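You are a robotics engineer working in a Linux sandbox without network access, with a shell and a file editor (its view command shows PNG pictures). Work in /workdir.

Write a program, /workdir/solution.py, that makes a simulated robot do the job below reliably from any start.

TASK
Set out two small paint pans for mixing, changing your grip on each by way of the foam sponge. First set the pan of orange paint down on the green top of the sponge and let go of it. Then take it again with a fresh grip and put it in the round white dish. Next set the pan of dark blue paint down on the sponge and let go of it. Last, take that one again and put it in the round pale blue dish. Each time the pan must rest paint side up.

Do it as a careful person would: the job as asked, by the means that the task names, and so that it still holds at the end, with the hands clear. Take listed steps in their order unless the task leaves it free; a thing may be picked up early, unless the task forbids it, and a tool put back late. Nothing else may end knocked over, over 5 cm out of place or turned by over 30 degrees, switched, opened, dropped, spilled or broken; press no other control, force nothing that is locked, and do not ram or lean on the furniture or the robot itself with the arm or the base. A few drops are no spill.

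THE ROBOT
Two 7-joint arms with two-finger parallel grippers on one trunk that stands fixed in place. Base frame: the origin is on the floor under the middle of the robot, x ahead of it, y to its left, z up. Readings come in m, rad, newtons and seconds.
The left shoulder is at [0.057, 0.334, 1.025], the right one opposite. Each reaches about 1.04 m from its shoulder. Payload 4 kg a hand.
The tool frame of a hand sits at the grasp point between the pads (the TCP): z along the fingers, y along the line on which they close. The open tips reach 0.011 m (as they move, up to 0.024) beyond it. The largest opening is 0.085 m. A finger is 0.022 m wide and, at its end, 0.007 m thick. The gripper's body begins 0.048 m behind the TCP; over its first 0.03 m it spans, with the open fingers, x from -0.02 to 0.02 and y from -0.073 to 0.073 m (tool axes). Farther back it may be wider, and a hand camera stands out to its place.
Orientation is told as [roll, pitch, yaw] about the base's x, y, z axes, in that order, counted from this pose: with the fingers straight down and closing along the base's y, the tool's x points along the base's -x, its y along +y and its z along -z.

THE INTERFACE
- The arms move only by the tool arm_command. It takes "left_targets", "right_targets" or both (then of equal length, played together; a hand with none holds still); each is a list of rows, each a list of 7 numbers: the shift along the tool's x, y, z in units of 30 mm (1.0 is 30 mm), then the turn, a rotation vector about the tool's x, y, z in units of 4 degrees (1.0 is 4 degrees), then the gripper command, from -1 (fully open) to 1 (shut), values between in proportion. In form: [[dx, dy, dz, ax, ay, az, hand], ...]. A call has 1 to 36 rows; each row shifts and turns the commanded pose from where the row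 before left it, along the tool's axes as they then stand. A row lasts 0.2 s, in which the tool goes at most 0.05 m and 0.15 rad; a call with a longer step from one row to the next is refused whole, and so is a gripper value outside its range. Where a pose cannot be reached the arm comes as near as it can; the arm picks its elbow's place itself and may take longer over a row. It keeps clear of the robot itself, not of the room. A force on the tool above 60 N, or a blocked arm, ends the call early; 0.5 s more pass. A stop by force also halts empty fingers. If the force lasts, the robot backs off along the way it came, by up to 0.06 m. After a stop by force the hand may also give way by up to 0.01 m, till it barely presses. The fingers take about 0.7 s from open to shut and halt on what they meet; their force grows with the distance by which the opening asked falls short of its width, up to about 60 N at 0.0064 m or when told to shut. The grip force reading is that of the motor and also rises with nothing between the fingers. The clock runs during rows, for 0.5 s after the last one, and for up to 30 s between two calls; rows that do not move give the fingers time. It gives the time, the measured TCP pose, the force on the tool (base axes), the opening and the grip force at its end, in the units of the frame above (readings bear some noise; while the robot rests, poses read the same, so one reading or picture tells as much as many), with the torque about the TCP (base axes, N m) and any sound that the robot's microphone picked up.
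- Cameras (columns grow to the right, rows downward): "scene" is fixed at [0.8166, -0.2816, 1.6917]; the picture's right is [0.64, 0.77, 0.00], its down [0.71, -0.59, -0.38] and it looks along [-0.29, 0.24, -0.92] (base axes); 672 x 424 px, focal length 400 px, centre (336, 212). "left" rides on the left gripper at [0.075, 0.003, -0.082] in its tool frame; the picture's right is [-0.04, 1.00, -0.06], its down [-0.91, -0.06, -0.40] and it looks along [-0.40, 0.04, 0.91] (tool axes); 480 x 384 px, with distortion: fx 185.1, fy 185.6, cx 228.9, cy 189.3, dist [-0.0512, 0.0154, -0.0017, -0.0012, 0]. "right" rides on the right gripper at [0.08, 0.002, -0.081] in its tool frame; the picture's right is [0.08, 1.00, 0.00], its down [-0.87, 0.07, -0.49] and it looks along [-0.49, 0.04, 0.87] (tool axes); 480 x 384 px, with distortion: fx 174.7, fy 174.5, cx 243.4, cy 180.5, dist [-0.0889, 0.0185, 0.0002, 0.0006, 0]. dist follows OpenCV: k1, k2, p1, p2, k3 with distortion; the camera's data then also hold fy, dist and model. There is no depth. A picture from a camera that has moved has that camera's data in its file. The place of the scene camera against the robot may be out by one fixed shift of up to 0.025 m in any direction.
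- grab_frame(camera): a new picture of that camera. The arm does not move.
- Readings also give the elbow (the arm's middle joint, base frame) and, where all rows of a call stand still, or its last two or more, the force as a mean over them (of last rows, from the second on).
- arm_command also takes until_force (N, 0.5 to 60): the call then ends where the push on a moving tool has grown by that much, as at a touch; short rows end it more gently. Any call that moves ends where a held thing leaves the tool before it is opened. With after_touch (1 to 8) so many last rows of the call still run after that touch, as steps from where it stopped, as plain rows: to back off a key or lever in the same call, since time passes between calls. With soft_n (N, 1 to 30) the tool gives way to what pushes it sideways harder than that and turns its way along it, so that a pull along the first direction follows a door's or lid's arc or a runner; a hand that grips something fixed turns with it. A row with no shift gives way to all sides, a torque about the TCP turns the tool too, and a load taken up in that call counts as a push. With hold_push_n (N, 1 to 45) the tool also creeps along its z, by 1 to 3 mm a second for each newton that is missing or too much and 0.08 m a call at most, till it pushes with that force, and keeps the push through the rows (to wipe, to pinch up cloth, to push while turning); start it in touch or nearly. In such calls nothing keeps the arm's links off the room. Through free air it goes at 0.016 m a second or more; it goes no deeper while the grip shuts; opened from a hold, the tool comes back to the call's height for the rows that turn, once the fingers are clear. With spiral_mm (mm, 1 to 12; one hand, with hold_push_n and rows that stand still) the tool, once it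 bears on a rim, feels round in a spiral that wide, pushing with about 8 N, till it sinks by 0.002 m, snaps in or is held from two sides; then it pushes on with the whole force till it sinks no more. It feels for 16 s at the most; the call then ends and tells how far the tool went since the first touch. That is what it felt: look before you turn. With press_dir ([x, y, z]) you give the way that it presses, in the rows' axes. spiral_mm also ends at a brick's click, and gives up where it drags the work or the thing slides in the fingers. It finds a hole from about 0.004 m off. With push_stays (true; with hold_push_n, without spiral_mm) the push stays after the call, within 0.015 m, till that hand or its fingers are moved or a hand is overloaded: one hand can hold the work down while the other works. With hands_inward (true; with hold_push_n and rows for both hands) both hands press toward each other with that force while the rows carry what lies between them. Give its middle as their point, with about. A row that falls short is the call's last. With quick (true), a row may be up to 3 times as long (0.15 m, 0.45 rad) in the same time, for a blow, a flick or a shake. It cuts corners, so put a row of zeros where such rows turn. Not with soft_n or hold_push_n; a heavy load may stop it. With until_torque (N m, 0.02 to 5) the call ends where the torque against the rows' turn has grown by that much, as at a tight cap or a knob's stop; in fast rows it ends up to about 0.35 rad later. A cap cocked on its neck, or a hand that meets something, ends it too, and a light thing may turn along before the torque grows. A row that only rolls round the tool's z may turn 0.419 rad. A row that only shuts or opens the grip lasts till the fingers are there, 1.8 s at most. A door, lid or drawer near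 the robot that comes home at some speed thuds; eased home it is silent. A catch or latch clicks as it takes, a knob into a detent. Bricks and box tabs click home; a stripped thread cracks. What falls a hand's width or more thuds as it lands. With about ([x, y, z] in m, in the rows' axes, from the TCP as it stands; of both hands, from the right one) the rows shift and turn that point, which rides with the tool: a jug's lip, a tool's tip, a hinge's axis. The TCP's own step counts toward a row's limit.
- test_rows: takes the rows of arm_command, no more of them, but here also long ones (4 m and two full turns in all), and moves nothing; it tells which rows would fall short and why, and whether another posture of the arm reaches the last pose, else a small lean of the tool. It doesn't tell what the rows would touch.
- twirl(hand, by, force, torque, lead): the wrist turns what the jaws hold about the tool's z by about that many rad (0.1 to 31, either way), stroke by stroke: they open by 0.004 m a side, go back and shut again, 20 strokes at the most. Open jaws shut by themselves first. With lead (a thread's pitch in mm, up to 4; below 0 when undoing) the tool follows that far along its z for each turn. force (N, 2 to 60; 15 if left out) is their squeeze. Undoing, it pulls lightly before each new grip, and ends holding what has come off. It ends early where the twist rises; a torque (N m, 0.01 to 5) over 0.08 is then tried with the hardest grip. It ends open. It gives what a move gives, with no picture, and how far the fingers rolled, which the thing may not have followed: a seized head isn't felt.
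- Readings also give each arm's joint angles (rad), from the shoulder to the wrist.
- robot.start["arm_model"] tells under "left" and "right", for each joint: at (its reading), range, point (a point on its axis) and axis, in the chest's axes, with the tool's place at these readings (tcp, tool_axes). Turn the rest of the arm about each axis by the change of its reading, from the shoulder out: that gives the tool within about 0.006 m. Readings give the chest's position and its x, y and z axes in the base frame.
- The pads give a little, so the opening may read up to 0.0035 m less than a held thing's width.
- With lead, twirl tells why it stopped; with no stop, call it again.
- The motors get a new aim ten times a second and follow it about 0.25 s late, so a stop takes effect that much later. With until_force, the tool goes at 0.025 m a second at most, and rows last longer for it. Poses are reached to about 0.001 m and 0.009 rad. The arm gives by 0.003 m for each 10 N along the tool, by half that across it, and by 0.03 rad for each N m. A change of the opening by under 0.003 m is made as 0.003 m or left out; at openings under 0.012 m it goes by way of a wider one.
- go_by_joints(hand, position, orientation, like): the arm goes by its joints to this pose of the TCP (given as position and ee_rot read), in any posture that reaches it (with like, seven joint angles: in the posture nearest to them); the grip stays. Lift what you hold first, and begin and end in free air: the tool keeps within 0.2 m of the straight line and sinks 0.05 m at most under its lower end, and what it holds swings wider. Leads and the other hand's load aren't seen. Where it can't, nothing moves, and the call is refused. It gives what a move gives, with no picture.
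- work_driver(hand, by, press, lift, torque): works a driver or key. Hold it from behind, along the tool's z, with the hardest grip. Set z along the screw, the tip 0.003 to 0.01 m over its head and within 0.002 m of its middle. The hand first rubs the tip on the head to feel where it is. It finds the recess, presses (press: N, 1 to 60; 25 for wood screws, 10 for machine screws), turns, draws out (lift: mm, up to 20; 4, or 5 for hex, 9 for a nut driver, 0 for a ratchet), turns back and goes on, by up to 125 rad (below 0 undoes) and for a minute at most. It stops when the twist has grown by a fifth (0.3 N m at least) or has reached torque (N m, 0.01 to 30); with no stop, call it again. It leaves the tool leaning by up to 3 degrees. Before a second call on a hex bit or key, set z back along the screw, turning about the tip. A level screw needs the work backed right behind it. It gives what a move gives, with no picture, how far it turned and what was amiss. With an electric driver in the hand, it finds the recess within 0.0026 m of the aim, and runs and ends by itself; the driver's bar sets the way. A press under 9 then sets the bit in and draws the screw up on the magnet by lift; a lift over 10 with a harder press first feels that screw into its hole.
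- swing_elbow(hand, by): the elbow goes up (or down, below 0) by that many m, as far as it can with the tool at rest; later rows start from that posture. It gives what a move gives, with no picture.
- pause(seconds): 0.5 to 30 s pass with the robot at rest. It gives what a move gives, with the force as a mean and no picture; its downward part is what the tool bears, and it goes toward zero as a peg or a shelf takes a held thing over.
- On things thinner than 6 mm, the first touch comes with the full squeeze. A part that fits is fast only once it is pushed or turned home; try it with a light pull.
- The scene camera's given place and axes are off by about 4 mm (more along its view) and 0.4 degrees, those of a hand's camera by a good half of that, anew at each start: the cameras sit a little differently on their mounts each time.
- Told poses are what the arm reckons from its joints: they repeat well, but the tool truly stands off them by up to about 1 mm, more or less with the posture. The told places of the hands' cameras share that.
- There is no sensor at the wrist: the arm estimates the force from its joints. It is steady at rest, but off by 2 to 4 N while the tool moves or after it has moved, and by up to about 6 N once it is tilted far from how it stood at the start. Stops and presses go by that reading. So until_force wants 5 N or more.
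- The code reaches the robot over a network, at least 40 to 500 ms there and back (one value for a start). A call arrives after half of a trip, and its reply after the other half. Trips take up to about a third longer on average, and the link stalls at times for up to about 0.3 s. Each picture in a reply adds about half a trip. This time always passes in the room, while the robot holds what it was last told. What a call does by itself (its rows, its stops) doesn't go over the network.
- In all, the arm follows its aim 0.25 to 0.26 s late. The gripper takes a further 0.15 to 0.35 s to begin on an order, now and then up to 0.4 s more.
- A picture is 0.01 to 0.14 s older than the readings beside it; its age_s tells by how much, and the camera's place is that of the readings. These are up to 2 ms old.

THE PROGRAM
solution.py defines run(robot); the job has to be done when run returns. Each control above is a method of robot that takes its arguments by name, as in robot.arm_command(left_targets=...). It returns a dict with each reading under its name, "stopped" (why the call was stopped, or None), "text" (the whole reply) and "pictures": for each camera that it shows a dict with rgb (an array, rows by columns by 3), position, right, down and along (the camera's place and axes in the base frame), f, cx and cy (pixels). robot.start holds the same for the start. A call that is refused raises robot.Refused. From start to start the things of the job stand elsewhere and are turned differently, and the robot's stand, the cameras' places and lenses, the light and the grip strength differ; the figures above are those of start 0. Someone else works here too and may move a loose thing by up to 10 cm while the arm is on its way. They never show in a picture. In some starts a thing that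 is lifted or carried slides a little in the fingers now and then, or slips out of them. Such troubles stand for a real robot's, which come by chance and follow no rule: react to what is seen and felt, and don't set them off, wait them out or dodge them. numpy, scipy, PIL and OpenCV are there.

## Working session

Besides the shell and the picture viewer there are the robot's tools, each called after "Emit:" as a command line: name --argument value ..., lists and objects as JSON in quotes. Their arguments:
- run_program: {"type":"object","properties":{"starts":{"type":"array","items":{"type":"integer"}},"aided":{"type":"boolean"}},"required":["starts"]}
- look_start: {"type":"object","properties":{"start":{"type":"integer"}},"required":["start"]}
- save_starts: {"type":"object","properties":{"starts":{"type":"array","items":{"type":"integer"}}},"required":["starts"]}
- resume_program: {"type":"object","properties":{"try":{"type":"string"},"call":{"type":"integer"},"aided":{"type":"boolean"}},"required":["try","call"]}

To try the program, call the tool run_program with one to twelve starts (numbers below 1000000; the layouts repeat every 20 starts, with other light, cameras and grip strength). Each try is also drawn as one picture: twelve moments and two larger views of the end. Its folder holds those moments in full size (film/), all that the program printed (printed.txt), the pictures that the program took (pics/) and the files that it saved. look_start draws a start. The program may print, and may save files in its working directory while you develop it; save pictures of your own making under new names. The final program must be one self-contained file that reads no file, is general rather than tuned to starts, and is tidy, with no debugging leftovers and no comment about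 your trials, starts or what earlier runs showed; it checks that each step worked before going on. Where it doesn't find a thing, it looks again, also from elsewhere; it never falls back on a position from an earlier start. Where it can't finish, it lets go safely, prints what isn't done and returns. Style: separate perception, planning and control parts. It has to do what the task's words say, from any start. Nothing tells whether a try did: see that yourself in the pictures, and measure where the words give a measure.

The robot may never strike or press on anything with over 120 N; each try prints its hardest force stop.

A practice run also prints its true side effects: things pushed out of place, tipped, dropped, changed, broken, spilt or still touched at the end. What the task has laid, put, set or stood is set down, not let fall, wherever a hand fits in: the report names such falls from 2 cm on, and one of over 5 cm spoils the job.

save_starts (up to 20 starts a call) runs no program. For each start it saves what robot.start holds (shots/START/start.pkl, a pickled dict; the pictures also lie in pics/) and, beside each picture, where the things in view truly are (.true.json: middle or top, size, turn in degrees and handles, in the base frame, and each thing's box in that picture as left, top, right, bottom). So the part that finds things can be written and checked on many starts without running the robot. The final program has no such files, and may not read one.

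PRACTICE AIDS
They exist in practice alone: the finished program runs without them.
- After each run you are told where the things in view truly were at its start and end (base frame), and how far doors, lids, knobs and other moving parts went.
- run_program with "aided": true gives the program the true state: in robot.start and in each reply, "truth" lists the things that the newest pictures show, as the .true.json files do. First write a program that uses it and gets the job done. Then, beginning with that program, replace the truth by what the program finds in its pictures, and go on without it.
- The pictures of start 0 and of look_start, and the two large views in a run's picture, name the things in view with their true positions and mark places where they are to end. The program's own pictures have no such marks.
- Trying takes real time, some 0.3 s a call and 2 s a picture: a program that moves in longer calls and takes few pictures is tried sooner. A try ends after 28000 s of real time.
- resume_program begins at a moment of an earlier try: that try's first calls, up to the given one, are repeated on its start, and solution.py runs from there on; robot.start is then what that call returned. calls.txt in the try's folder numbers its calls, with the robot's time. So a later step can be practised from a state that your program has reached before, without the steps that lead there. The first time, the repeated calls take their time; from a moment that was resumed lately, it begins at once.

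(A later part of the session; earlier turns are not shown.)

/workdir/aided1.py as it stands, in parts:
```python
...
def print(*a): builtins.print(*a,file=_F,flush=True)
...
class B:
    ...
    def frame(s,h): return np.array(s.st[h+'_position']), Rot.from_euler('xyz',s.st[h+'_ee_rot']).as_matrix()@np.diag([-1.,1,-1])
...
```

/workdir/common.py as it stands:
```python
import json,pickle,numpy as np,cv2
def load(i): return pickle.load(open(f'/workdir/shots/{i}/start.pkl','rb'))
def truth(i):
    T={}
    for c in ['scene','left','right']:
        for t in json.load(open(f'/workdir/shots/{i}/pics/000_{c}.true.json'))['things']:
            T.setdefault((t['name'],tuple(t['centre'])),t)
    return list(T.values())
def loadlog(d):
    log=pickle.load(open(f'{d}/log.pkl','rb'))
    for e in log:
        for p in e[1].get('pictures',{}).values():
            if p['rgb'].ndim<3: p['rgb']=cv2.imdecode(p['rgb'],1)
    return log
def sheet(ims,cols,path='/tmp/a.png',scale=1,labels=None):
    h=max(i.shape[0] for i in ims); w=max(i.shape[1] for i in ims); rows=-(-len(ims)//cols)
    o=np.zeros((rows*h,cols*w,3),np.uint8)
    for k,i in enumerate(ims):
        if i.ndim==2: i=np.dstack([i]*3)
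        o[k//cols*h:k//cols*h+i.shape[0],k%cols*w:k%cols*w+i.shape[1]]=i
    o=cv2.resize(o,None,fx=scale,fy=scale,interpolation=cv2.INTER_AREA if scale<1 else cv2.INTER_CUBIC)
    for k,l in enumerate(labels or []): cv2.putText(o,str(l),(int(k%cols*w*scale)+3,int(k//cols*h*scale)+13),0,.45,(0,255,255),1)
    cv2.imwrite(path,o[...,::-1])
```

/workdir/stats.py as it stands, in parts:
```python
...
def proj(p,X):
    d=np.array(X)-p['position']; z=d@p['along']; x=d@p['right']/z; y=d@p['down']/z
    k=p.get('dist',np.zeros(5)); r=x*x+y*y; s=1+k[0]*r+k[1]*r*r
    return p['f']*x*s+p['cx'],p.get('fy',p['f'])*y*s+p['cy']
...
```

View /tmp/a.png

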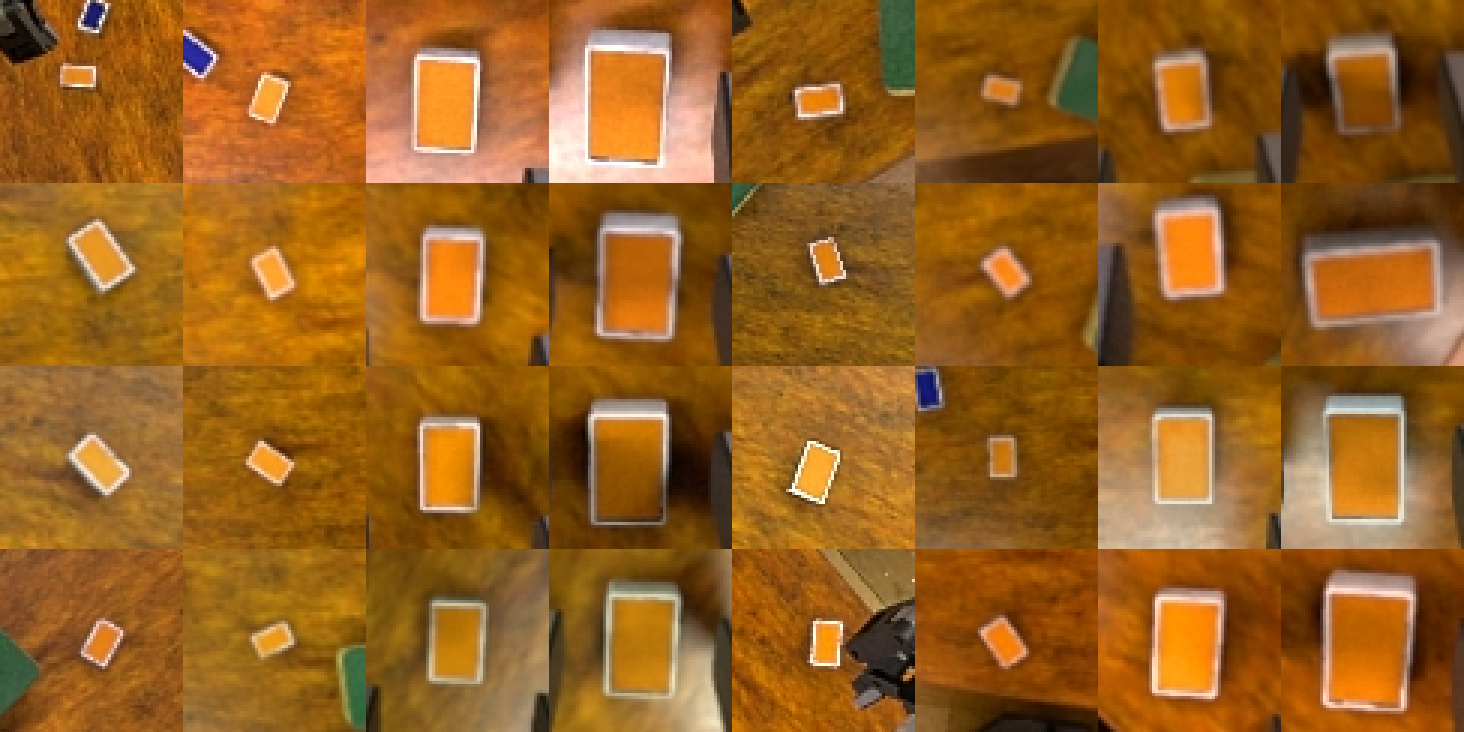

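```bash
cd /workdir; cat > parts/a_head.py <<'E'
"""Sets two paint pans into their dishes, changing the grip on each by way of the sponge.

The parts, in order: geometry, perception, planning, control, and the job that ties them together.
Lengths are in m, angles in rad, places in the robot's base frame.
"""
from dataclasses import dataclass, replace
from itertools import product

import cv2
import numpy as np
from scipy import ndimage
from scipy.optimize import least_squares
from scipy.spatial.transform import Rotation

STEPS = (("orange pan", "white dish"), ("blue pan", "blue dish"))
HANDS = ("left", "right")

WORK_AREA = (0.42, 0.98, -0.70, 0.70)  # x from, x to, y from, y to: what the arms can reach
TALLEST = 0.26                         # height over the table above which the air counts as free

# Usual sizes of the things. Each is measured anew; these only guide the search.
PAN_SIZE = (0.030, 0.019, 0.0093)
PAN_RIM = 0.0013
SPONGE_SIZE = (0.095, 0.065, 0.032)
SPONGE_GREEN_LAYER = 0.005
DISH_SIZE = (0.089, 0.089, 0.023)
DISH_FLOOR = 0.0045

MAX_OPENING = 0.085
FINGER_HALF_WIDTH = 0.011
TIP = 0.024                            # how far the tips reach beyond the TCP while they hold a pan


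# ----------------------------------------------------------------------------------------------
# Geometry
#
# A hand's pose is (x, y, z, heading, lean). x, y and z give the point between the pads that is
# level with their lowest edge. The heading is the direction in which the hand's camera stands
# out. The lean tips the fingers toward that side about the closing line, which so stays level.
# ----------------------------------------------------------------------------------------------

def wrap(angle, period=2 * np.pi):
    return (angle + period / 2) % period - period / 2


def direction(angle):
    return np.stack([np.cos(angle), np.sin(angle), np.zeros_like(angle)], -1)


def tool_frame(pose):
    """The TCP and the tool's axes (as columns) for a pose or an array of poses."""
    pose = np.asarray(pose, float)
    ahead, up, lean = direction(pose[..., 3]), np.array([0.0, 0.0, 1.0]), pose[..., 4:]
    x = np.cos(lean) * ahead + np.sin(lean) * up
    z = np.sin(lean) * ahead - np.cos(lean) * up
    edge = FINGER_HALF_WIDTH * np.sign(lean)
    tcp = pose[..., :3] - TIP * z + edge * x - edge * (1 - np.abs(lean) / (np.pi / 4)) * ahead
    return tcp, np.stack([x, np.cross(z, x), z], -1)


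def tip_reach(opening):
    """How far the tips reach beyond the TCP: the fingers swing on links as they open."""
    return np.sqrt(0.0575 ** 2 - (opening / 2 - 0.0055) ** 2) - 0.0333


def raised(pose, height):
    """The pose, moved straight up."""
    pose = np.array(pose, float)
    pose[..., 2] += height
    return pose


def drawn_back(pose, height):
    """The pose, moved back along the fingers till it is higher by so much."""
    pose = raised(pose, height)
    pose[..., :3] -= height * np.tan(pose[..., 4:]) * direction(pose[..., 3])
    return pose


@dataclass(frozen=True)
class Face:
    """The level top of a thing: a rectangle whose length lies along yaw, or a circle."""
    x: float
    y: float
    z: float
    yaw: float
    length: float
    width: float
    circle: bool = False

    @property
    def xy(self):
        return np.array([self.x, self.y])

    def gap(self, other):
        return float(np.linalg.norm(self.xy - other.xy))

    def area(self, margin):
        return self.x - margin, self.x + margin, self.y - margin, self.y + margin

    def outside(self, points):
        """How far points lie outside the outline, seen from above; below 0 inside it."""
        dx, dy = points[..., 0] - self.x, points[..., 1] - self.y
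        if self.circle:
            return np.hypot(dx, dy) - self.length / 2
        along = np.abs(dx * np.cos(self.yaw) + dy * np.sin(self.yaw)) - self.length / 2
        across = np.abs(dy * np.cos(self.yaw) - dx * np.sin(self.yaw)) - self.width / 2
        return np.maximum(along, across)

    def outline(self):
        """Points on the outline, away from any corner, and their outward normals."""
        middle = np.array([self.x, self.y, self.z])
        if self.circle:
            normals = direction(np.linspace(0, 2 * np.pi, 40, endpoint=False))
            return middle + normals * self.length / 2, normals
        side = np.repeat(np.arange(4), 8)
        out = np.where(side % 2, self.width, self.length)[:, None] / 2
        span = np.where(side % 2, self.length, self.width) * np.tile(np.linspace(-0.33, 0.33, 8), 4)
        normals = direction(self.yaw + side * np.pi / 2)
        tangents = direction(self.yaw + (side + 1) * np.pi / 2)
        return middle + out * normals + span[:, None] * tangents, normals


E
cat > parts/b_perception.py <<'E'
# ----------------------------------------------------------------------------------------------
# Perception
# ----------------------------------------------------------------------------------------------

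# For each paint: its hue, the tolerance of that (degrees), and the channel in which it is dark.
PAINTS = {"orange pan": (33, 22, 2), "blue pan": (240, 45, 1), "rose pan": (343, 24, 1)}


class View:
    """A picture with its camera. The parts hidden by the camera's own hand are masked out."""

    def __init__(self, picture, hand=None):
        self.rgb = np.asarray(picture["rgb"], np.float32)
        self.origin = np.array(picture["position"], float)
        self.axes = np.array([picture["right"], picture["down"], picture["along"]], float)
        self.focal = np.array([picture["f"], picture.get("fy", picture["f"])])
        self.centre = np.array([picture["cx"], picture["cy"]])
        self.distortion = picture.get("dist", np.zeros(5))
        self.mask = np.ones(self.rgb.shape[:2], np.uint8)
        if hand is not None:
            self._mask_hand(*hand)

    def _mask_hand(self, tcp, axes, opening, holding):
        tip, half = tip_reach(opening), opening / 2
        boxes = [((-0.02, 0.02), (-0.075, 0.075), (-0.07, tip - 0.06))]
        for side in (-1, 1):
            for wide, thick, back in ((0.012, 0.010, -0.001), (0.014, 0.016, 0.018),
                                      (0.02, 0.036, 0.036)):
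                boxes.append(((-wide, wide), (side * (half - 0.002), side * (half + thick)),
                              (tip - 0.065, tip - back)))
        if holding:
            boxes.append(((-0.022, 0.018), (-half, half), (tip - 0.015, tip + 0.004)))
        for box in boxes:
            corners = self.project(tcp + np.array(list(product(*box))) @ axes.T)
            cv2.fillConvexPoly(self.mask, cv2.convexHull(np.round(corners).astype(np.int32)), 0)

    def project(self, points):
        local = (points - self.origin) @ self.axes.T
        depth = np.maximum(local[..., 2], 1e-3)
        x, y = local[..., 0] / depth, local[..., 1] / depth
        k1, k2, p1, p2, k3 = self.distortion
        r2 = np.minimum(x * x + y * y, 5.0)
        xy, xx, yy = np.clip([x * y, x * x, y * y], -5.0, 5.0)
        radial = 1 + r2 * (k1 + r2 * (k2 + r2 * k3))
        bent = np.stack([x * radial + 2 * p1 * xy + p2 * (r2 + 2 * xx),
                         y * radial + 2 * p2 * xy + p1 * (r2 + 2 * yy)], -1)
        return np.clip(bent * self.focal + self.centre, -9000, 9000)

    def sample(self, points, image=None):
        """The image's values at a two-dimensional array of points, and which of them are seen."""
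        pixels = self.project(points).astype(np.float32)
        values = cv2.remap(self.rgb if image is None else image, pixels, None, cv2.INTER_LINEAR,
                           borderMode=cv2.BORDER_REPLICATE)
        return values, cv2.remap(self.mask, pixels, None, cv2.INTER_NEAREST) > 0

    def pixel_size(self, face):
        return np.linalg.norm(self.origin - [face.x, face.y, face.z]) / self.focal[0]


def level_grid(area, z, step):
    x, y = np.meshgrid(np.arange(area[0], area[1], step), np.arange(area[2], area[3], step),
                       indexing="ij")
    return np.stack([x, y, np.full_like(x, z)], -1)


def paleness(rgb):
    return (rgb.min(-1) + 5) / (rgb.max(-1) + 5)


def greenness(rgb):
    return (rgb[..., 1] - np.maximum(rgb[..., 0], rgb[..., 2])) / (rgb.max(-1) + 10)


def woodness(rgb):
    return (rgb[..., 0] - rgb[..., 2]) / (rgb.max(-1) + 10)


def peaks(score, least, spacing, most):
    """The cells of the highest local maxima of a score map."""
    cells = np.argwhere((score >= ndimage.maximum_filter(score, spacing)) & (score > least))
    return sorted(map(tuple, cells), key=lambda cell: -score[cell])[:most]


def pattern(view, grid):
    """The fine light and dark pattern that a view shows on a level grid; 0 where it is unseen."""
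    rgb, seen = view.sample(grid)
    light = np.log(rgb.mean(-1) + 15)
    fine = cv2.GaussianBlur(light, (0, 0), 1) - cv2.GaussianBlur(light, (0, 0), 3)
    return (np.tanh(fine / 0.08) * ndimage.minimum_filter(seen, 5)).astype(np.float32)


def find_table_height(views, heights, step):
    """The height of the level plane on which the views agree best."""
    scores = []
    for z in heights:
        grid = level_grid(WORK_AREA, z, step)
        patterns = [pattern(view, grid) for view in views]
        scores.append(sum((a * b).sum() for i, a in enumerate(patterns) for b in patterns[:i]))
    best = int(np.clip(np.argmax(scores), 1, len(heights) - 2))
    before, at, after = scores[best - 1:best + 2]
    shift = np.clip((after - before) / (2 * max(2 * at - before - after, 1e-6)), -1, 1)
    return float(heights[best] + shift * (heights[1] - heights[0]))


def find_camera_shift(view, others, table):
    """The shift of a camera that makes its picture of the table agree with those of the others."""
    step, margin = 0.003, 14
    inner = sum(pattern(other, level_grid(WORK_AREA, table, step)) for other in others)
    inner = inner[margin:-margin, margin:-margin]
    best, shift = -np.inf, np.zeros(3)
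    for dz in np.arange(-0.036, 0.037, 0.006):
        seen = pattern(view, level_grid(WORK_AREA, table - dz, step))
        _, score, _, (column, row) = cv2.minMaxLoc(cv2.matchTemplate(seen, inner, cv2.TM_CCORR))
        if score > best:
            best, shift = score, np.array([(margin - row) * step, (margin - column) * step, dz])
    return shift


def find_front_edge(views, table):
    """The table's edge toward the robot, as (x at y = 0, slope)."""
    xs, ys = np.arange(0.38, 0.72, 0.004), np.arange(-0.5, 0.6, 0.01)
    best, edge = -np.inf, None
    for slope in np.arange(-0.25, 0.25, 0.008):
        grid = np.stack(np.broadcast_arrays(xs[:, None] + slope * ys, ys, table), -1)
        rise = 0
        for view in views:
            rgb, seen = view.sample(grid)
            wood = woodness(rgb)
            rise = rise + (np.clip(wood[3:] - wood[:-3], -0.2, 0.2) * seen[3:] * seen[:-3]).sum(1)
        if rise.max() > best:
            best, edge = rise.max(), (xs[rise.argmax()] + 0.006, slope)
    return edge


def find_heights(views, table, step):
    """For each cell of the work area, the least height at which some view sees through to wood."""
    masks = []
    for view in views:
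        wood = woodness(cv2.GaussianBlur(view.rgb, (0, 0), 1.0))
        values, seen = view.sample(level_grid(WORK_AREA, table, step), wood)
        usual = np.percentile(values[seen], 80) if seen.any() else 1.0
        masks.append((wood > 0.78 * max(usual, 0.65)).astype(np.float32))
    heights = np.full(level_grid(WORK_AREA, table, step).shape[:2], TALLEST)
    for height in np.arange(0, TALLEST, step)[::-1]:
        grid = level_grid(WORK_AREA, table + height, step)
        for view, mask in zip(views, masks):
            wood, seen = view.sample(grid, mask)
            heights[(wood > 0.5) & seen] = height
    return heights


def find_edges(view, image, face, reach):
    """Near each point of a face's outline: where the image falls most steeply going outward.

    Returns those places, the outline's normals, the size of each fall, and which are in view.
    """
    points, normals = face.outline()
    pixel = view.pixel_size(face)
    offsets = np.arange(-round(4 * reach / pixel) - 4, round(4 * reach / pixel) + 5) * pixel / 4
    values, seen = view.sample(points[:, None] + offsets[:, None] * normals[:, None], image)
    fall = -4 * ndimage.gaussian_filter1d(values, 2.0, axis=1, order=1, mode="nearest")
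    best = np.argmax(fall * (1 - 0.5 * (offsets / offsets[-1]) ** 2), axis=1)
    sizes = fall[np.arange(len(best)), best]
    return points + offsets[best, None] * normals, normals, sizes, seen.all(1)


def fit_face(views, feature, face, free, reach, skirt=0.0):
    """Fits the named fields of a face to the edges that the feature has in the views.

    The skirt is the height of a wall of the face's own colour, which shows on its near sides.
    Returns the face, the share of its seen outline that lies on an edge, and the share seen.
    """
    images = [feature(view.rgb).astype(np.float32) for view in views]
    for span in (reach, reach * 0.6, reach * 0.4):
        found = []
        for view, image in zip(views, images):
            points, normals, sizes, seen = find_edges(view, image, face, span)
            drop = skirt * (((view.origin - points) * normals).sum(1) > 0)
            sharp = sizes > 0.15 * np.percentile(sizes[seen], 75) if seen.any() else seen
            found.append(np.c_[points - view.origin, np.tile(view.origin, (len(points), 1)), drop,
                               np.full(len(points), view.pixel_size(face)), sharp][seen])
        share_seen = max(map(len, found)) / len(face.outline()[0])
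        rays, origins, (drops, pixels, sharp) = (lambda a: (a[:, :3], a[:, 3:6], a[:, 6:].T))(
            np.vstack(found))
        if sharp.sum() < 10:
            return face, 0.0, share_seen
        start = np.array([getattr(face, name) for name in free])

        def misses(values):
            trial = replace(face, **dict(zip(free, values)))
            hits = origins + rays * ((trial.z - drops - origins[:, 2]) / rays[:, 2])[:, None]
            return np.r_[trial.outside(hits) / pixels * sharp, 5 * (values - start)]

        fit = least_squares(misses, start, loss="cauchy", f_scale=0.7, x_scale="jac", max_nfev=15)
        face = replace(face, **dict(zip(free, map(float, fit.x))))
    on_edge = (np.abs(fit.fun[:len(sharp)]) < np.maximum(0.8, 0.0012 / pixels)) * sharp
    return face, float(on_edge.mean()), share_seen


def pan_scores(rgb, seen, name, yaw, step, on_white):
    """How well each cell of a level picture matches the middle of a paint in its white rim."""
    hue, tolerance, channel = PAINTS[name]
    size = int(0.024 / step)
    dx, dy = np.mgrid[-size:size + 1, -size:size + 1] * step
    along, across = dx * np.cos(yaw) + dy * np.sin(yaw), dy * np.cos(yaw) - dx * np.sin(yaw)
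    length, width = PAN_SIZE[0] / 2, PAN_SIZE[1] / 2

    def mean(image, *bands):
        kernel = np.prod([np.clip((half - np.abs(u)) / step + 0.5, 0, 1) for u, half in bands], 0)
        return cv2.filter2D(image, -1, (kernel / kernel.sum()).astype(np.float32))

    white = np.ascontiguousarray(rgb[..., channel])
    paint = mean(rgb, (along, length - 0.005), (across, width - 0.0045))
    inner, outer = [], []
    for u, v, out, span in ((along, across, length, width), (across, along, width, length)):
        for side in (-1, 1):
            rim = mean(white, (side * u - out + 0.0005, 0.0013), (v, span - 0.002))
            beyond = mean(white, (side * u - out - 0.007, 0.0015), (v, span))
            inner.append((rim - paint[..., channel]) / (rim + 25))
            outer.append((rim - beyond) / (rim + 25))
    score = (np.min(inner, 0) + np.mean(inner, 0)) / 2 * (np.min(inner, 0) > 0)
    if not on_white:
        score = score * np.clip(0.3 + 2 * np.sort(outer, 0)[1], 0.3, 1)
    hsv = cv2.cvtColor(np.clip(paint / 255, 0, 1), cv2.COLOR_RGB2HSV)
    coloured = (np.abs(wrap(hsv[..., 0] - hue, 360)) < tolerance) & (hsv[..., 1] > 0.22)
    return score * coloured * ndimage.minimum_filter(seen, int(0.014 / step))


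def spot_pans(view, name, area, z, on_white):
    """The places in a view that look like the named pan, paint side up, as (score, face)."""
    step = 0.0015
    grid = level_grid(area, z, step)
    rgb, seen = view.sample(grid)
    yaws = np.arange(12) * np.pi / 12
    scores = np.array([pan_scores(rgb, seen, name, yaw, step, on_white) for yaw in yaws])
    best, found = scores.max(0), []
    for cell in peaks(best, 0.08, 13, 4):
        paint = Face(*grid[cell], yaws[scores[:, cell[0], cell[1]].argmax()],
                     PAN_SIZE[0] - 2 * PAN_RIM, PAN_SIZE[1] - 2 * PAN_RIM)
        paint, on_edge, seen = fit_face([view], lambda rgb: -rgb[..., PAINTS[name][2]], paint,
                                        ("x", "y", "yaw", "length", "width"), 0.0025)
        rim = max(PAN_RIM, view.pixel_size(paint))
        pan = replace(paint, length=paint.length + 2 * rim, width=paint.width + 2 * rim)
        if on_edge > 0.8 and seen > 0.6 and fits(pan, PAN_SIZE, 0.22):
            found.append((best[cell] * on_edge, pan))
    return found


def fits(face, size, tolerance):
    return max(abs(face.length / size[0] - 1), abs(face.width / size[1] - 1)) < tolerance


def spot_sponges(view, area, z):
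    """The green patches of the sponge's size in a view, as (score, face)."""
    step = 0.002
    rgb, seen = view.sample(level_grid(area, z, step))
    green = (greenness(cv2.GaussianBlur(rgb, (0, 0), 1)) > 0.1) & seen
    labels, count = ndimage.label(ndimage.binary_opening(green, iterations=2))
    found = []
    for label in range(1, count + 1):
        cells = np.argwhere(ndimage.binary_fill_holes(labels == label))
        (row, column), (a, b), degrees = cv2.minAreaRect(cells.astype(np.float32))
        face = Face(area[0] + row * step, area[2] + column * step, z,
                    np.radians(degrees + 90 * (b > a)), max(a, b) * step, min(a, b) * step)
        if fits(face, SPONGE_SIZE, 0.3) and len(cells) > 0.7 * a * b:
            found.append((len(cells) / (a * b), face))
    return found


def dish_feature(rgb):
    return np.sqrt(rgb[..., 2] + 10)


def spot_dishes(view, area, z):
    """The pale discs of a dish's size in a view, as (score, face)."""
    step = 0.002
    grid = level_grid(area, z, step)
    rgb, seen = view.sample(grid)
    light = cv2.GaussianBlur(dish_feature(rgb), (0, 0), 1.0)
    slopes = np.gradient(light)
    weight = ndimage.minimum_filter(seen, 5) / (np.hypot(*slopes) + 0.3)
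    offsets = np.mgrid[-30:31, -30:31] * step
    distance = np.hypot(*offsets) + 1e-9
    diameters, scores = DISH_SIZE[0] * np.linspace(0.85, 1.15, 7), []
    for diameter in diameters:
        ring = np.exp(-((distance - diameter / 2) / step) ** 2)
        scores.append(sum(cv2.filter2D((slope * weight).astype(np.float32), -1,
                                       -offset / distance * ring / ring.sum())
                          for slope, offset in zip(slopes, offsets)))
    best, found = np.max(scores, 0), []
    for cell in peaks(best, 0.25, 21, 5):
        diameter = diameters[np.argmax([score[cell] for score in scores])]
        face = Face(*grid[cell], 0.0, diameter, diameter, True)
        face, on_edge, share = fit_face([view], dish_feature, face, ("x", "y", "length"), 0.005)
        inside = rgb[(face.outside(grid) < -0.004) & seen]
        if on_edge > 0.7 and share > 0.4 and fits(face, DISH_SIZE, 0.17) and len(inside):
            bright = inside.max(-1) > 0.55 * np.percentile(inside.max(-1), 90)
            if np.mean(bright & (paleness(inside) > 0.5)) > 0.75:
                found.append((on_edge * share, face))
    return found


def blueness(view, dish):
    """How blue a dish looks in a view; nan where it isn't seen."""
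    grid = level_grid(dish.area(0.05), dish.z, 0.002)
    rgb, seen = view.sample(grid)
    ring = (dish.outside(grid) < -0.003) & (dish.outside(grid) > -0.02)
    if seen[ring].mean() < 0.7:
        return np.nan
    return float(np.mean(np.log((rgb[..., 2] + 5) / (rgb[..., 0] + 5))[ring & seen]))


def agree(found, distance):
    """Merges the finds of several views that lie together. Gives (score, face), the best first."""
    groups = []
    for score, face in sorted(found, key=lambda find: -find[0]):
        group = next((group for group in groups if group[1].gap(face) < distance), None)
        if group is None:
            groups.append([score, face])
        else:
            group[0] += score
    return sorted(map(tuple, groups), key=lambda group: -group[0])


E
cat > dev.py <<'E'
from common import *
import glob,time,sys,os
exec(''.join(open(f).read() for f in sorted(glob.glob('/workdir/parts/[a-e]_*.py'))))
def frames(d):
    """yields (tag, camera, View, truth dict, readings)"""
    log=loadlog(d); st=None; T={}; out=[]
    for e in log:
        t,s=e[0],e[1]
        if 'left_position' in s: st=s
        for th in s.get('truth',[]):
            n=th['name']
            if n=='mixing dish':
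                if 'dishes' not in T or len(T['dishes'])<2: T['dishes']=sorted(T.get('dishes',[])+[th],key=lambda t:-t['centre'][1])
            else: T[{'gamboge pan':'orange pan','ultramarine pan':'blue pan','permanent rose pan':'rose pan'}.get(n,n)]=th
        for c,p in s.get('pictures',{}).items():
            out.append((t,c,mkview(p,c,st),dict(T),st))
    return out
def mkview(p,c,st):
    hand=None
    if c!='scene':
        hand=(np.array(st[c+'_position']),Rotation.from_euler('xyz',st[c+'_ee_rot']).as_matrix()@np.diag([-1.,1,-1]),st[c+'_gripper_width'],st[c+'_grip_force']>8)
    return View(p,hand)
E
cat > t1.py <<'E'
from dev import *
ims=[];hm=[]
for d in sorted(glob.glob('runs/00[56]*')):
    F=frames(d); T=F[0][3]; zt=T['orange pan']['foot_top_z'][0]; t0=time.time()
    st={f[1]:f[2] for f in F[:3]}; sv={f[1]:f[2] for f in F[3:6]}
    z0=find_table_height(list(st.values()),np.arange(.6,.92,.008),.008)
    z1=find_table_height([sv['left'],sv['right']],z0+np.arange(-.04,.041,.002),.004)
    sh=find_camera_shift(sv['scene'],[sv['left'],sv['right']],z1); sh0=find_camera_shift(st['scene'],[sv['left'],sv['right']],z1)
    sv['scene'].origin+=sh0; st['scene'].origin+=sh0
    V=[sv['left'],sv['right'],st['scene']]
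    e=find_front_edge(V,z1); H=find_heights(V+[st['left'],st['right']],z1,.01)
    print(d[-7:],'z0 %.1f z1 %.1f'%(1e3*(z0-zt),1e3*(z1-zt)),sh.round(3),sh0.round(3),np.round(e,3),'%.1fs'%(time.time()-t0))
    g=level_grid(WORK_AREA,z1,.004); o=st['scene'].sample(g)[0].astype(np.uint8)
    o[np.abs(g[...,0]-e[0]-e[1]*g[...,1])<.002]=(0,255,255)
    Hc=cv2.applyColorMap(cv2.resize((H/.26*255).astype(np.uint8),o.shape[1::-1],interpolation=0),cv2.COLORMAP_JET)[...,::-1].copy()
    for n in['kitchen roll','measuring jug','brush pot']:
        if n in F[-1][3]:
            th=F[-1][3][n]; cv2.circle(Hc,(int((th['centre'][1]+.7)/.004),int((th['centre'][0]-.42)/.004)),int(th['size'][1]/2/.004),(255,255,255),1)
    hm+=[o,Hc]
    if len(ims)<8:
        for k in [3,9] if len(ims)%4 else [8,10]:
            v=F[k][2]; ims.append((v.rgb*(.6+.4*v.mask[...,None])+(1-v.mask[...,None])*np.array([0,0,100])).astype(np.uint8))
sheet(hm,4,'/tmp/a.png'); sheet(ims,4,'/tmp/b.png',.6)
E
python3 t1.py
```

```text
_start0 z0 -2.7 z1 1.3 [-0.003  0.012 -0.024] [-0.003  0.012 -0.024] [ 0.554 -0.098] 0.9s
_start7 z0 7.2 z1 -0.3 [ 0.003  0.    -0.   ] [ 0.003  0.    -0.006] [ 0.598 -0.106] 0.9s
_start1 z0 7.0 z1 -6.2 [ 0.006 -0.006 -0.012] [ 0.006 -0.006 -0.018] [ 0.538 -0.002] 0.9s
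start10 z0 -0.7 z1 0.2 [ 0.     0.    -0.006] [ 0.     0.    -0.006] [0.53 0.03] 1.0s
start11 z0 6.8 z1 0.5 [ 0.     0.    -0.006] [ 0.     0.    -0.006] [0.522 0.078] 0.9s
_start2 z0 4.1 z1 -2.6 [ 0.009 -0.003 -0.03 ] [ 0.009 -0.003 -0.03 ] [ 0.57  -0.074] 0.9s
_start3 z0 12.7 z1 1.5 [ 0.009  0.    -0.012] [ 0.009  0.    -0.012] [ 0.586 -0.034] 0.9s
_start4 z0 6.4 z1 -0.7 [ 0.     0.009 -0.018] [ 0.003  0.009 -0.018] [0.562 0.054] 1.0s
_start5 z0 9.1 z1 6.8 [ 0.006  0.    -0.018] [ 0.006  0.    -0.018] [ 0.53  -0.074] 0.9s
_start6 z0 -2.0 z1 -8.3 [ 0.003  0.006 -0.018] [ 0.003  0.006 -0.018] [0.554 0.046] 1.0s
_start8 z0 -67.1 z1 -85.3 [ 0.003 -0.03  -0.006] [ 0.003 -0.03  -0.006] [0.594 0.006] 1.0s
_start9 z0 9.3 z1 4.5 [-0.012  0.009 -0.006] [-0.012  0.009 -0.006] [ 0.522 -0.002] 1.0s
```

View /tmp/a.png

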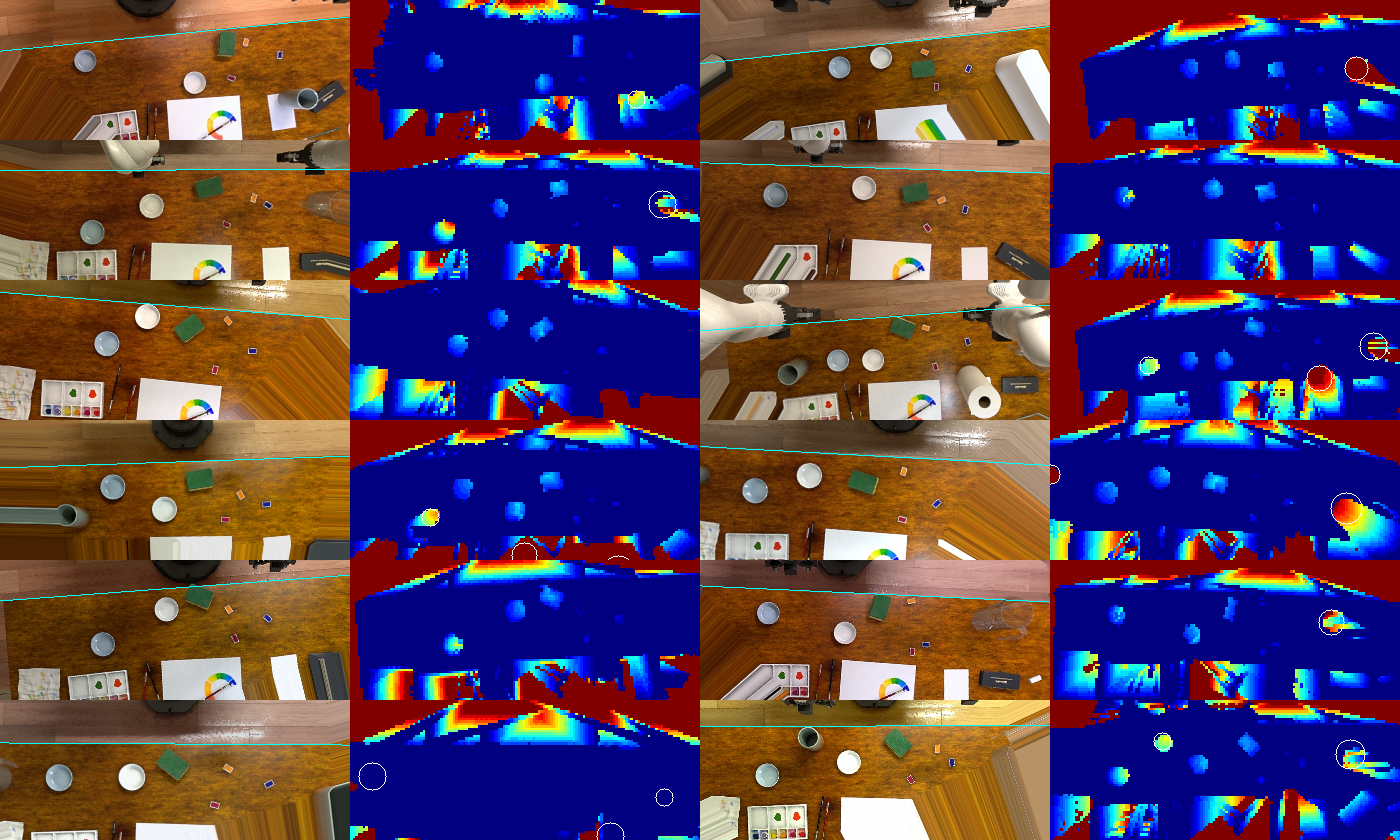

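View /tmp/b.png

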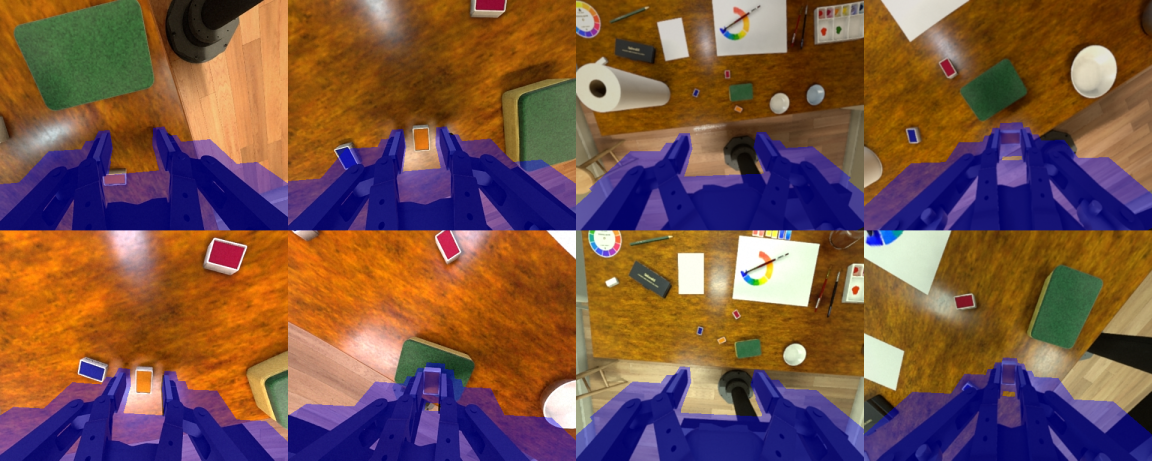

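```bash
cd /workdir; python3 - <<'E'
s=open('parts/b_perception.py').read()
a=s.index('def pattern('); b=s.index('def find_camera_shift')
s=s[:a]+'''def pattern(view, grid):
    """The fine pattern of light and colour that a view shows on a level grid; 0 where unseen."""
    rgb, seen = view.sample(grid)
    layers = np.dstack([np.log(rgb.mean(-1) + 15), woodness(rgb), greenness(rgb)])
    fine = cv2.GaussianBlur(layers, (0, 0), 1) - cv2.GaussianBlur(layers, (0, 0), 3)
    return (np.tanh(fine / 0.1) * ndimage.minimum_filter(seen, 5)[..., None]).astype(np.float32)


def find_table_height(views, area, heights, step):
    """The height of the level plane on which the views agree best, but for a small shift in x."""
    scores = []
    for z in heights:
        grid = level_grid(area, z, step)
        patterns = [pattern(view, grid) for view in views]
        scores.append(sum(cv2.matchTemplate(a, b[2:-2], cv2.TM_CCORR).max()
                          for a, b in combinations(patterns, 2)))
    return float(heights[np.argmax(ndimage.gaussian_filter1d(scores, 1.0))])


'''+s[b:]
s=s.replace("masks.append((wood > 0.78 * max(usual, 0.65)).astype(np.float32))","masks.append(ndimage.minimum_filter(wood > 0.78 * max(usual, 0.65), 3).astype(np.float32))")
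open('parts/b_perception.py','w').write(s)
s=open('parts/a_head.py').read().replace("import product","import combinations, product"); open('parts/a_head.py','w').write(s)
E
cat > t2.py <<'E'
from dev import *
E=[]
for i in range(40):
    s=load(i); zt=[t for t in truth(i) if 'gamb' in t['name']][0]['foot_top_z'][0]
    E.append(round(1e3*(find_table_height([mkview(p,c,s) for c,p in s['pictures'].items()],WORK_AREA,np.arange(.6,.92,.008),.008)-zt)))
print(E)
for d in sorted(glob.glob('runs/00[56]*')):
    F=frames(d); T=F[5][3]; zt=T['orange pan']['foot_top_z'][0]; t0=time.time()
    st={f[1]:f[2] for f in F[:3]}; sv={f[1]:f[2] for f in F[3:6]}
    z0=find_table_height(list(st.values()),WORK_AREA,np.arange(.6,.92,.008),.008)
    V=[sv['left'],sv['right']]
    z1=find_table_height(V,WORK_AREA,z0+np.arange(-.04,.041,.0015),.004)
    st['scene'].origin+=find_camera_shift(st['scene'],V,z1); A=V+[st['scene']]
    sp=agree([f for v in A for f in spot_sponges(v,WORK_AREA,z1+.032)],.03)
    f,oe,se=fit_face(V,greenness,sp[0][1],('x','y','z','yaw','length','width'),.008,SPONGE_GREEN_LAYER)
    zl=find_table_height(V,f.area(.13),z1+np.arange(-.012,.012,.0005),.003)
    h=T['sponge']['top_z']-zt
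    print(d[-7:],'z1 %.1f'%(1e3*(z1-zt)),'sp',[round(s,1) for s,_ in sp],np.round(1e3*(f.xy-T['sponge']['centre'][:2])),'h err %.1f'%(1e3*(f.z-zl-h)),'h/L %.3f W/L %.2f L %.3f'%(h/f.length,f.width/f.length,f.length),round(oe,2),end=' ')
    ds=agree([f for v in A for f in spot_dishes(v,WORK_AREA,z1+.023)],.03)
    print('dish',[(round(s,1),round(1e3*min(np.linalg.norm(f.xy-t['centre'][:2]) for t in T['dishes'])),round(1e3*(f.length-T['dishes'][0]['size'][0])),[round(blueness(v,f),2) for v in A]) for s,f in ds])
    for n in PAINTS:
        ps=agree([f for v in A for f in spot_pans(v,n,WORK_AREA,z1+.009,False)],.015)
        print('      ',n[:4],[(round(float(s),2),round(1e3*np.linalg.norm(f.xy-T[n]['centre'][:2])),round(wrap(np.degrees(f.yaw)-T[n]['yaw']-90,180))) for s,f in ps],end='')
    print(' %.1fs'%(time.time()-t0))
E
python3 t2.py
```

```text
[-1, 15, 12, 16, 2, 6, 6, 13, -2, 11, 16, 8, 0, 10, 2, 3, 5, 12, 20, 11, 15, 23, 20, 0, 2, 6, 22, 5, -82, 3, 8, 8, 8, 18, 2, 11, 13, 12, 12, 11]
_start0 z1 2.5 sp [2.9] [ 0. -1.] h err -6.7 h/L 0.343 W/L 0.67 L 0.090 1.0 dish [(3.0, 2, -1, [-0.16, -0.33, -0.07]), (2.0, 6, -1, [nan, -0.03, 0.09]), (0.9, 258, -10, [-0.27, nan, -2.32])]
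       oran [(1.22, 5, 0)]       blue [(1.11, 6, 1), (0.33, 314, -37), (0.07, 316, -34)]       rose [(1.85, 4, -1), (0.13, 449, 78)] 20.0s
_start7 z1 0.0 sp [2.9] [1. 2.] h err -6.7 h/L 0.338 W/L 0.70 L 0.086 1.0 dish [(3.0, 6, 3, [-0.17, -0.18, -0.06]), (3.0, 9, 4, [0.06, -0.03, 0.15])]
       oran [(1.09, 2, 0)]       blue [(1.1, 3, 0), (0.17, 253, -39)]       rose [(1.69, 3, 1)] 19.1s
_start1 z1 -5.5 sp [2.9] [-2.  4.] h err -10.9 h/L 0.343 W/L 0.72 L 0.096 0.95 dish [(3.0, 6, 1, [-0.04, -0.13, -0.2]), (2.0, 1, 3, [nan, 0.07, 0.01]), (0.9, 650, 1, [-0.67, nan, -0.88]), (0.8, 422, -4, [-0.27, nan, -2.07]), (0.8, 664, -19, [-0.27, nan, -0.15])]
       oran [(1.05, 8, 0), (0.27, 221, 11), (0.12, 384, -46), (0.1, 348, -68)]       blue [(1.3, 8, -1), (0.19, 313, 51)]       rose [(1.88, 6, 0), (0.14, 502, 34), (0.08, 393, -73)] 19.5s
start10 z1 1.5 sp [2.9] [2. 1.] h err -13.3 h/L 0.344 W/L 0.70 L 0.096 1.0 dish [(3.0, 3, 3, [-0.09, -0.04, -0.13]), (2.0, 3, 2, [nan, 0.2, 0.05])]
       oran [(1.19, 3, 0)]       blue [(1.2, 4, -1), (0.33, 295, -36), (0.15, 836, -75)]       rose [(1.29, 3, -1), (0.15, 207, 44)] 19.9s
start11 z1 23.5 sp [3.0] [ 5. -3.] h err -21.8 h/L 0.351 W/L 0.67 L 0.097 0.73 dish [(2.0, 25, -3, [-0.25, -0.66, -1.39]), (2.0, 3, -3, [nan, 0.09, 0.15]), (0.9, 12, -4, [-1.57, -0.17, -0.1]), (0.7, 452, -18, [-0.54, nan, -2.14])]
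       oran [(1.34, 20, 2), (0.64, 7, 0)]       blue [(0.71, 22, 0), (0.65, 2, -1), (0.18, 289, -63), (0.07, 287, 39)]       rose [(1.4, 16, 0), (0.68, 10, 0), (0.16, 488, -82)] 21.0s
_start2 z1 -1.0 sp [2.9] [1. 3.] h err -13.3 h/L 0.351 W/L 0.69 L 0.085 1.0 dish [(3.0, 7, 2, [-0.19, -0.19, -0.15]), (3.0, 11, 2, [0.0, -0.15, -0.03]), (0.7, 173, 12, [-0.22, -0.84, -0.58])]
       oran [(1.03, 1, 1), (0.17, 337, -62)]       blue [(1.08, 2, 0), (0.34, 281, -75)]       rose [(1.05, 3, 0), (0.25, 483, 76), (0.17, 452, 81)] 21.6s
_start3 z1 24.0 sp [2.9, 0.8, 0.8] [ 1. -2.] h err -17.4 h/L 0.309 W/L 0.61 L 0.110 0.75 dish [(2.0, 21, -3, [-0.02, -1.02, -0.62]), (2.0, 2, -3, [nan, 0.13, 0.03]), (1.0, 12, -4, [-1.43, -0.06, -0.55]), (0.9, 350, -16, [-0.25, nan, -3.05])]
       oran [(1.27, 5, 0), (0.37, 29, -1), (0.07, 201, -22)]       blue [(1.13, 8, 0)]       rose [(1.19, 3, -1), (0.49, 25, 1)] 22.1s
_start4 z1 -0.5 sp [3.0] [3. 2.] h err -13.8 h/L 0.350 W/L 0.69 L 0.100 1.0 dish [(2.7, 3, 3, [0.07, -0.07, -0.01]), (2.0, 4, 3, [nan, 0.13, 0.19])]
       oran [(1.88, 4, -2)]       blue [(1.72, 4, 0), (0.28, 270, -10)]       rose [(1.89, 3, 0)] 22.3s
_start5 z1 8.0 sp [2.9] [ 3. -1.] h err -2.6 h/L 0.346 W/L 0.69 L 0.095 0.97 dish [(3.0, 4, 5, [-0.1, -0.12, -0.04]), (2.0, 5, 3, [nan, 0.12, 0.14]), (0.8, 417, -19, [-0.28, nan, -1.91])]
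       oran [(1.49, 3, 1)]       blue [(1.51, 4, 0), (0.34, 290, -15)]       rose [(1.6, 2, 1), (0.14, 539, 68), (0.12, 372, -8)] 22.5s
_start6 z1 -7.0 sp [2.9] [ 2. -3.] h err -2.1 h/L 0.340 W/L 0.66 L 0.091 0.89 dish [(2.6, 1, 2, [-0.02, -0.08, -0.03]), (2.0, 2, 2, [nan, 0.12, 0.19]), (0.9, 542, 1, [-0.83, nan, -0.56])]
       oran [(1.29, 3, 2), (0.16, 610, -56)]       blue [(1.77, 4, 0), (0.35, 191, 44)]       rose [(1.69, 4, 2)] 22.5s
_start8 z1 13.5 sp [2.0, 1.0] [  2. -17.] h err -0.9 h/L 0.375 W/L 0.69 L 0.091 0.7 dish [(2.0, 24, -3, [-0.06, -1.0, -0.79]), (2.0, 7, -3, [nan, 0.12, 0.17]), (1.0, 771, 1, [0.01, nan, nan]), (1.0, 8, -4, [-1.15, -0.07, -0.02]), (0.7, 739, -16, [-0.13, nan, nan])]
       oran [(1.16, 16, 0), (0.53, 7, 0), (0.13, 491, -59)]       blue [(0.71, 22, -1), (0.69, 9, 0), (0.16, 295, -40)]       rose [(1.16, 15, 0), (0.6, 14, 0)] 22.5s
_start9 z1 5.5 sp [3.0, 0.8] [1. 4.] h err -12.2 h/L 0.349 W/L 0.68 L 0.094 1.0 dish [(3.0, 7, 1, [-0.02, -0.17, -0.04]), (2.0, 5, 3, [nan, 0.01, 0.1])]
       oran [(1.18, 4, -1)]       blue [(1.22, 3, 1), (0.15, 287, -66)]       rose [(1.87, 3, 0)] 23.0s
```

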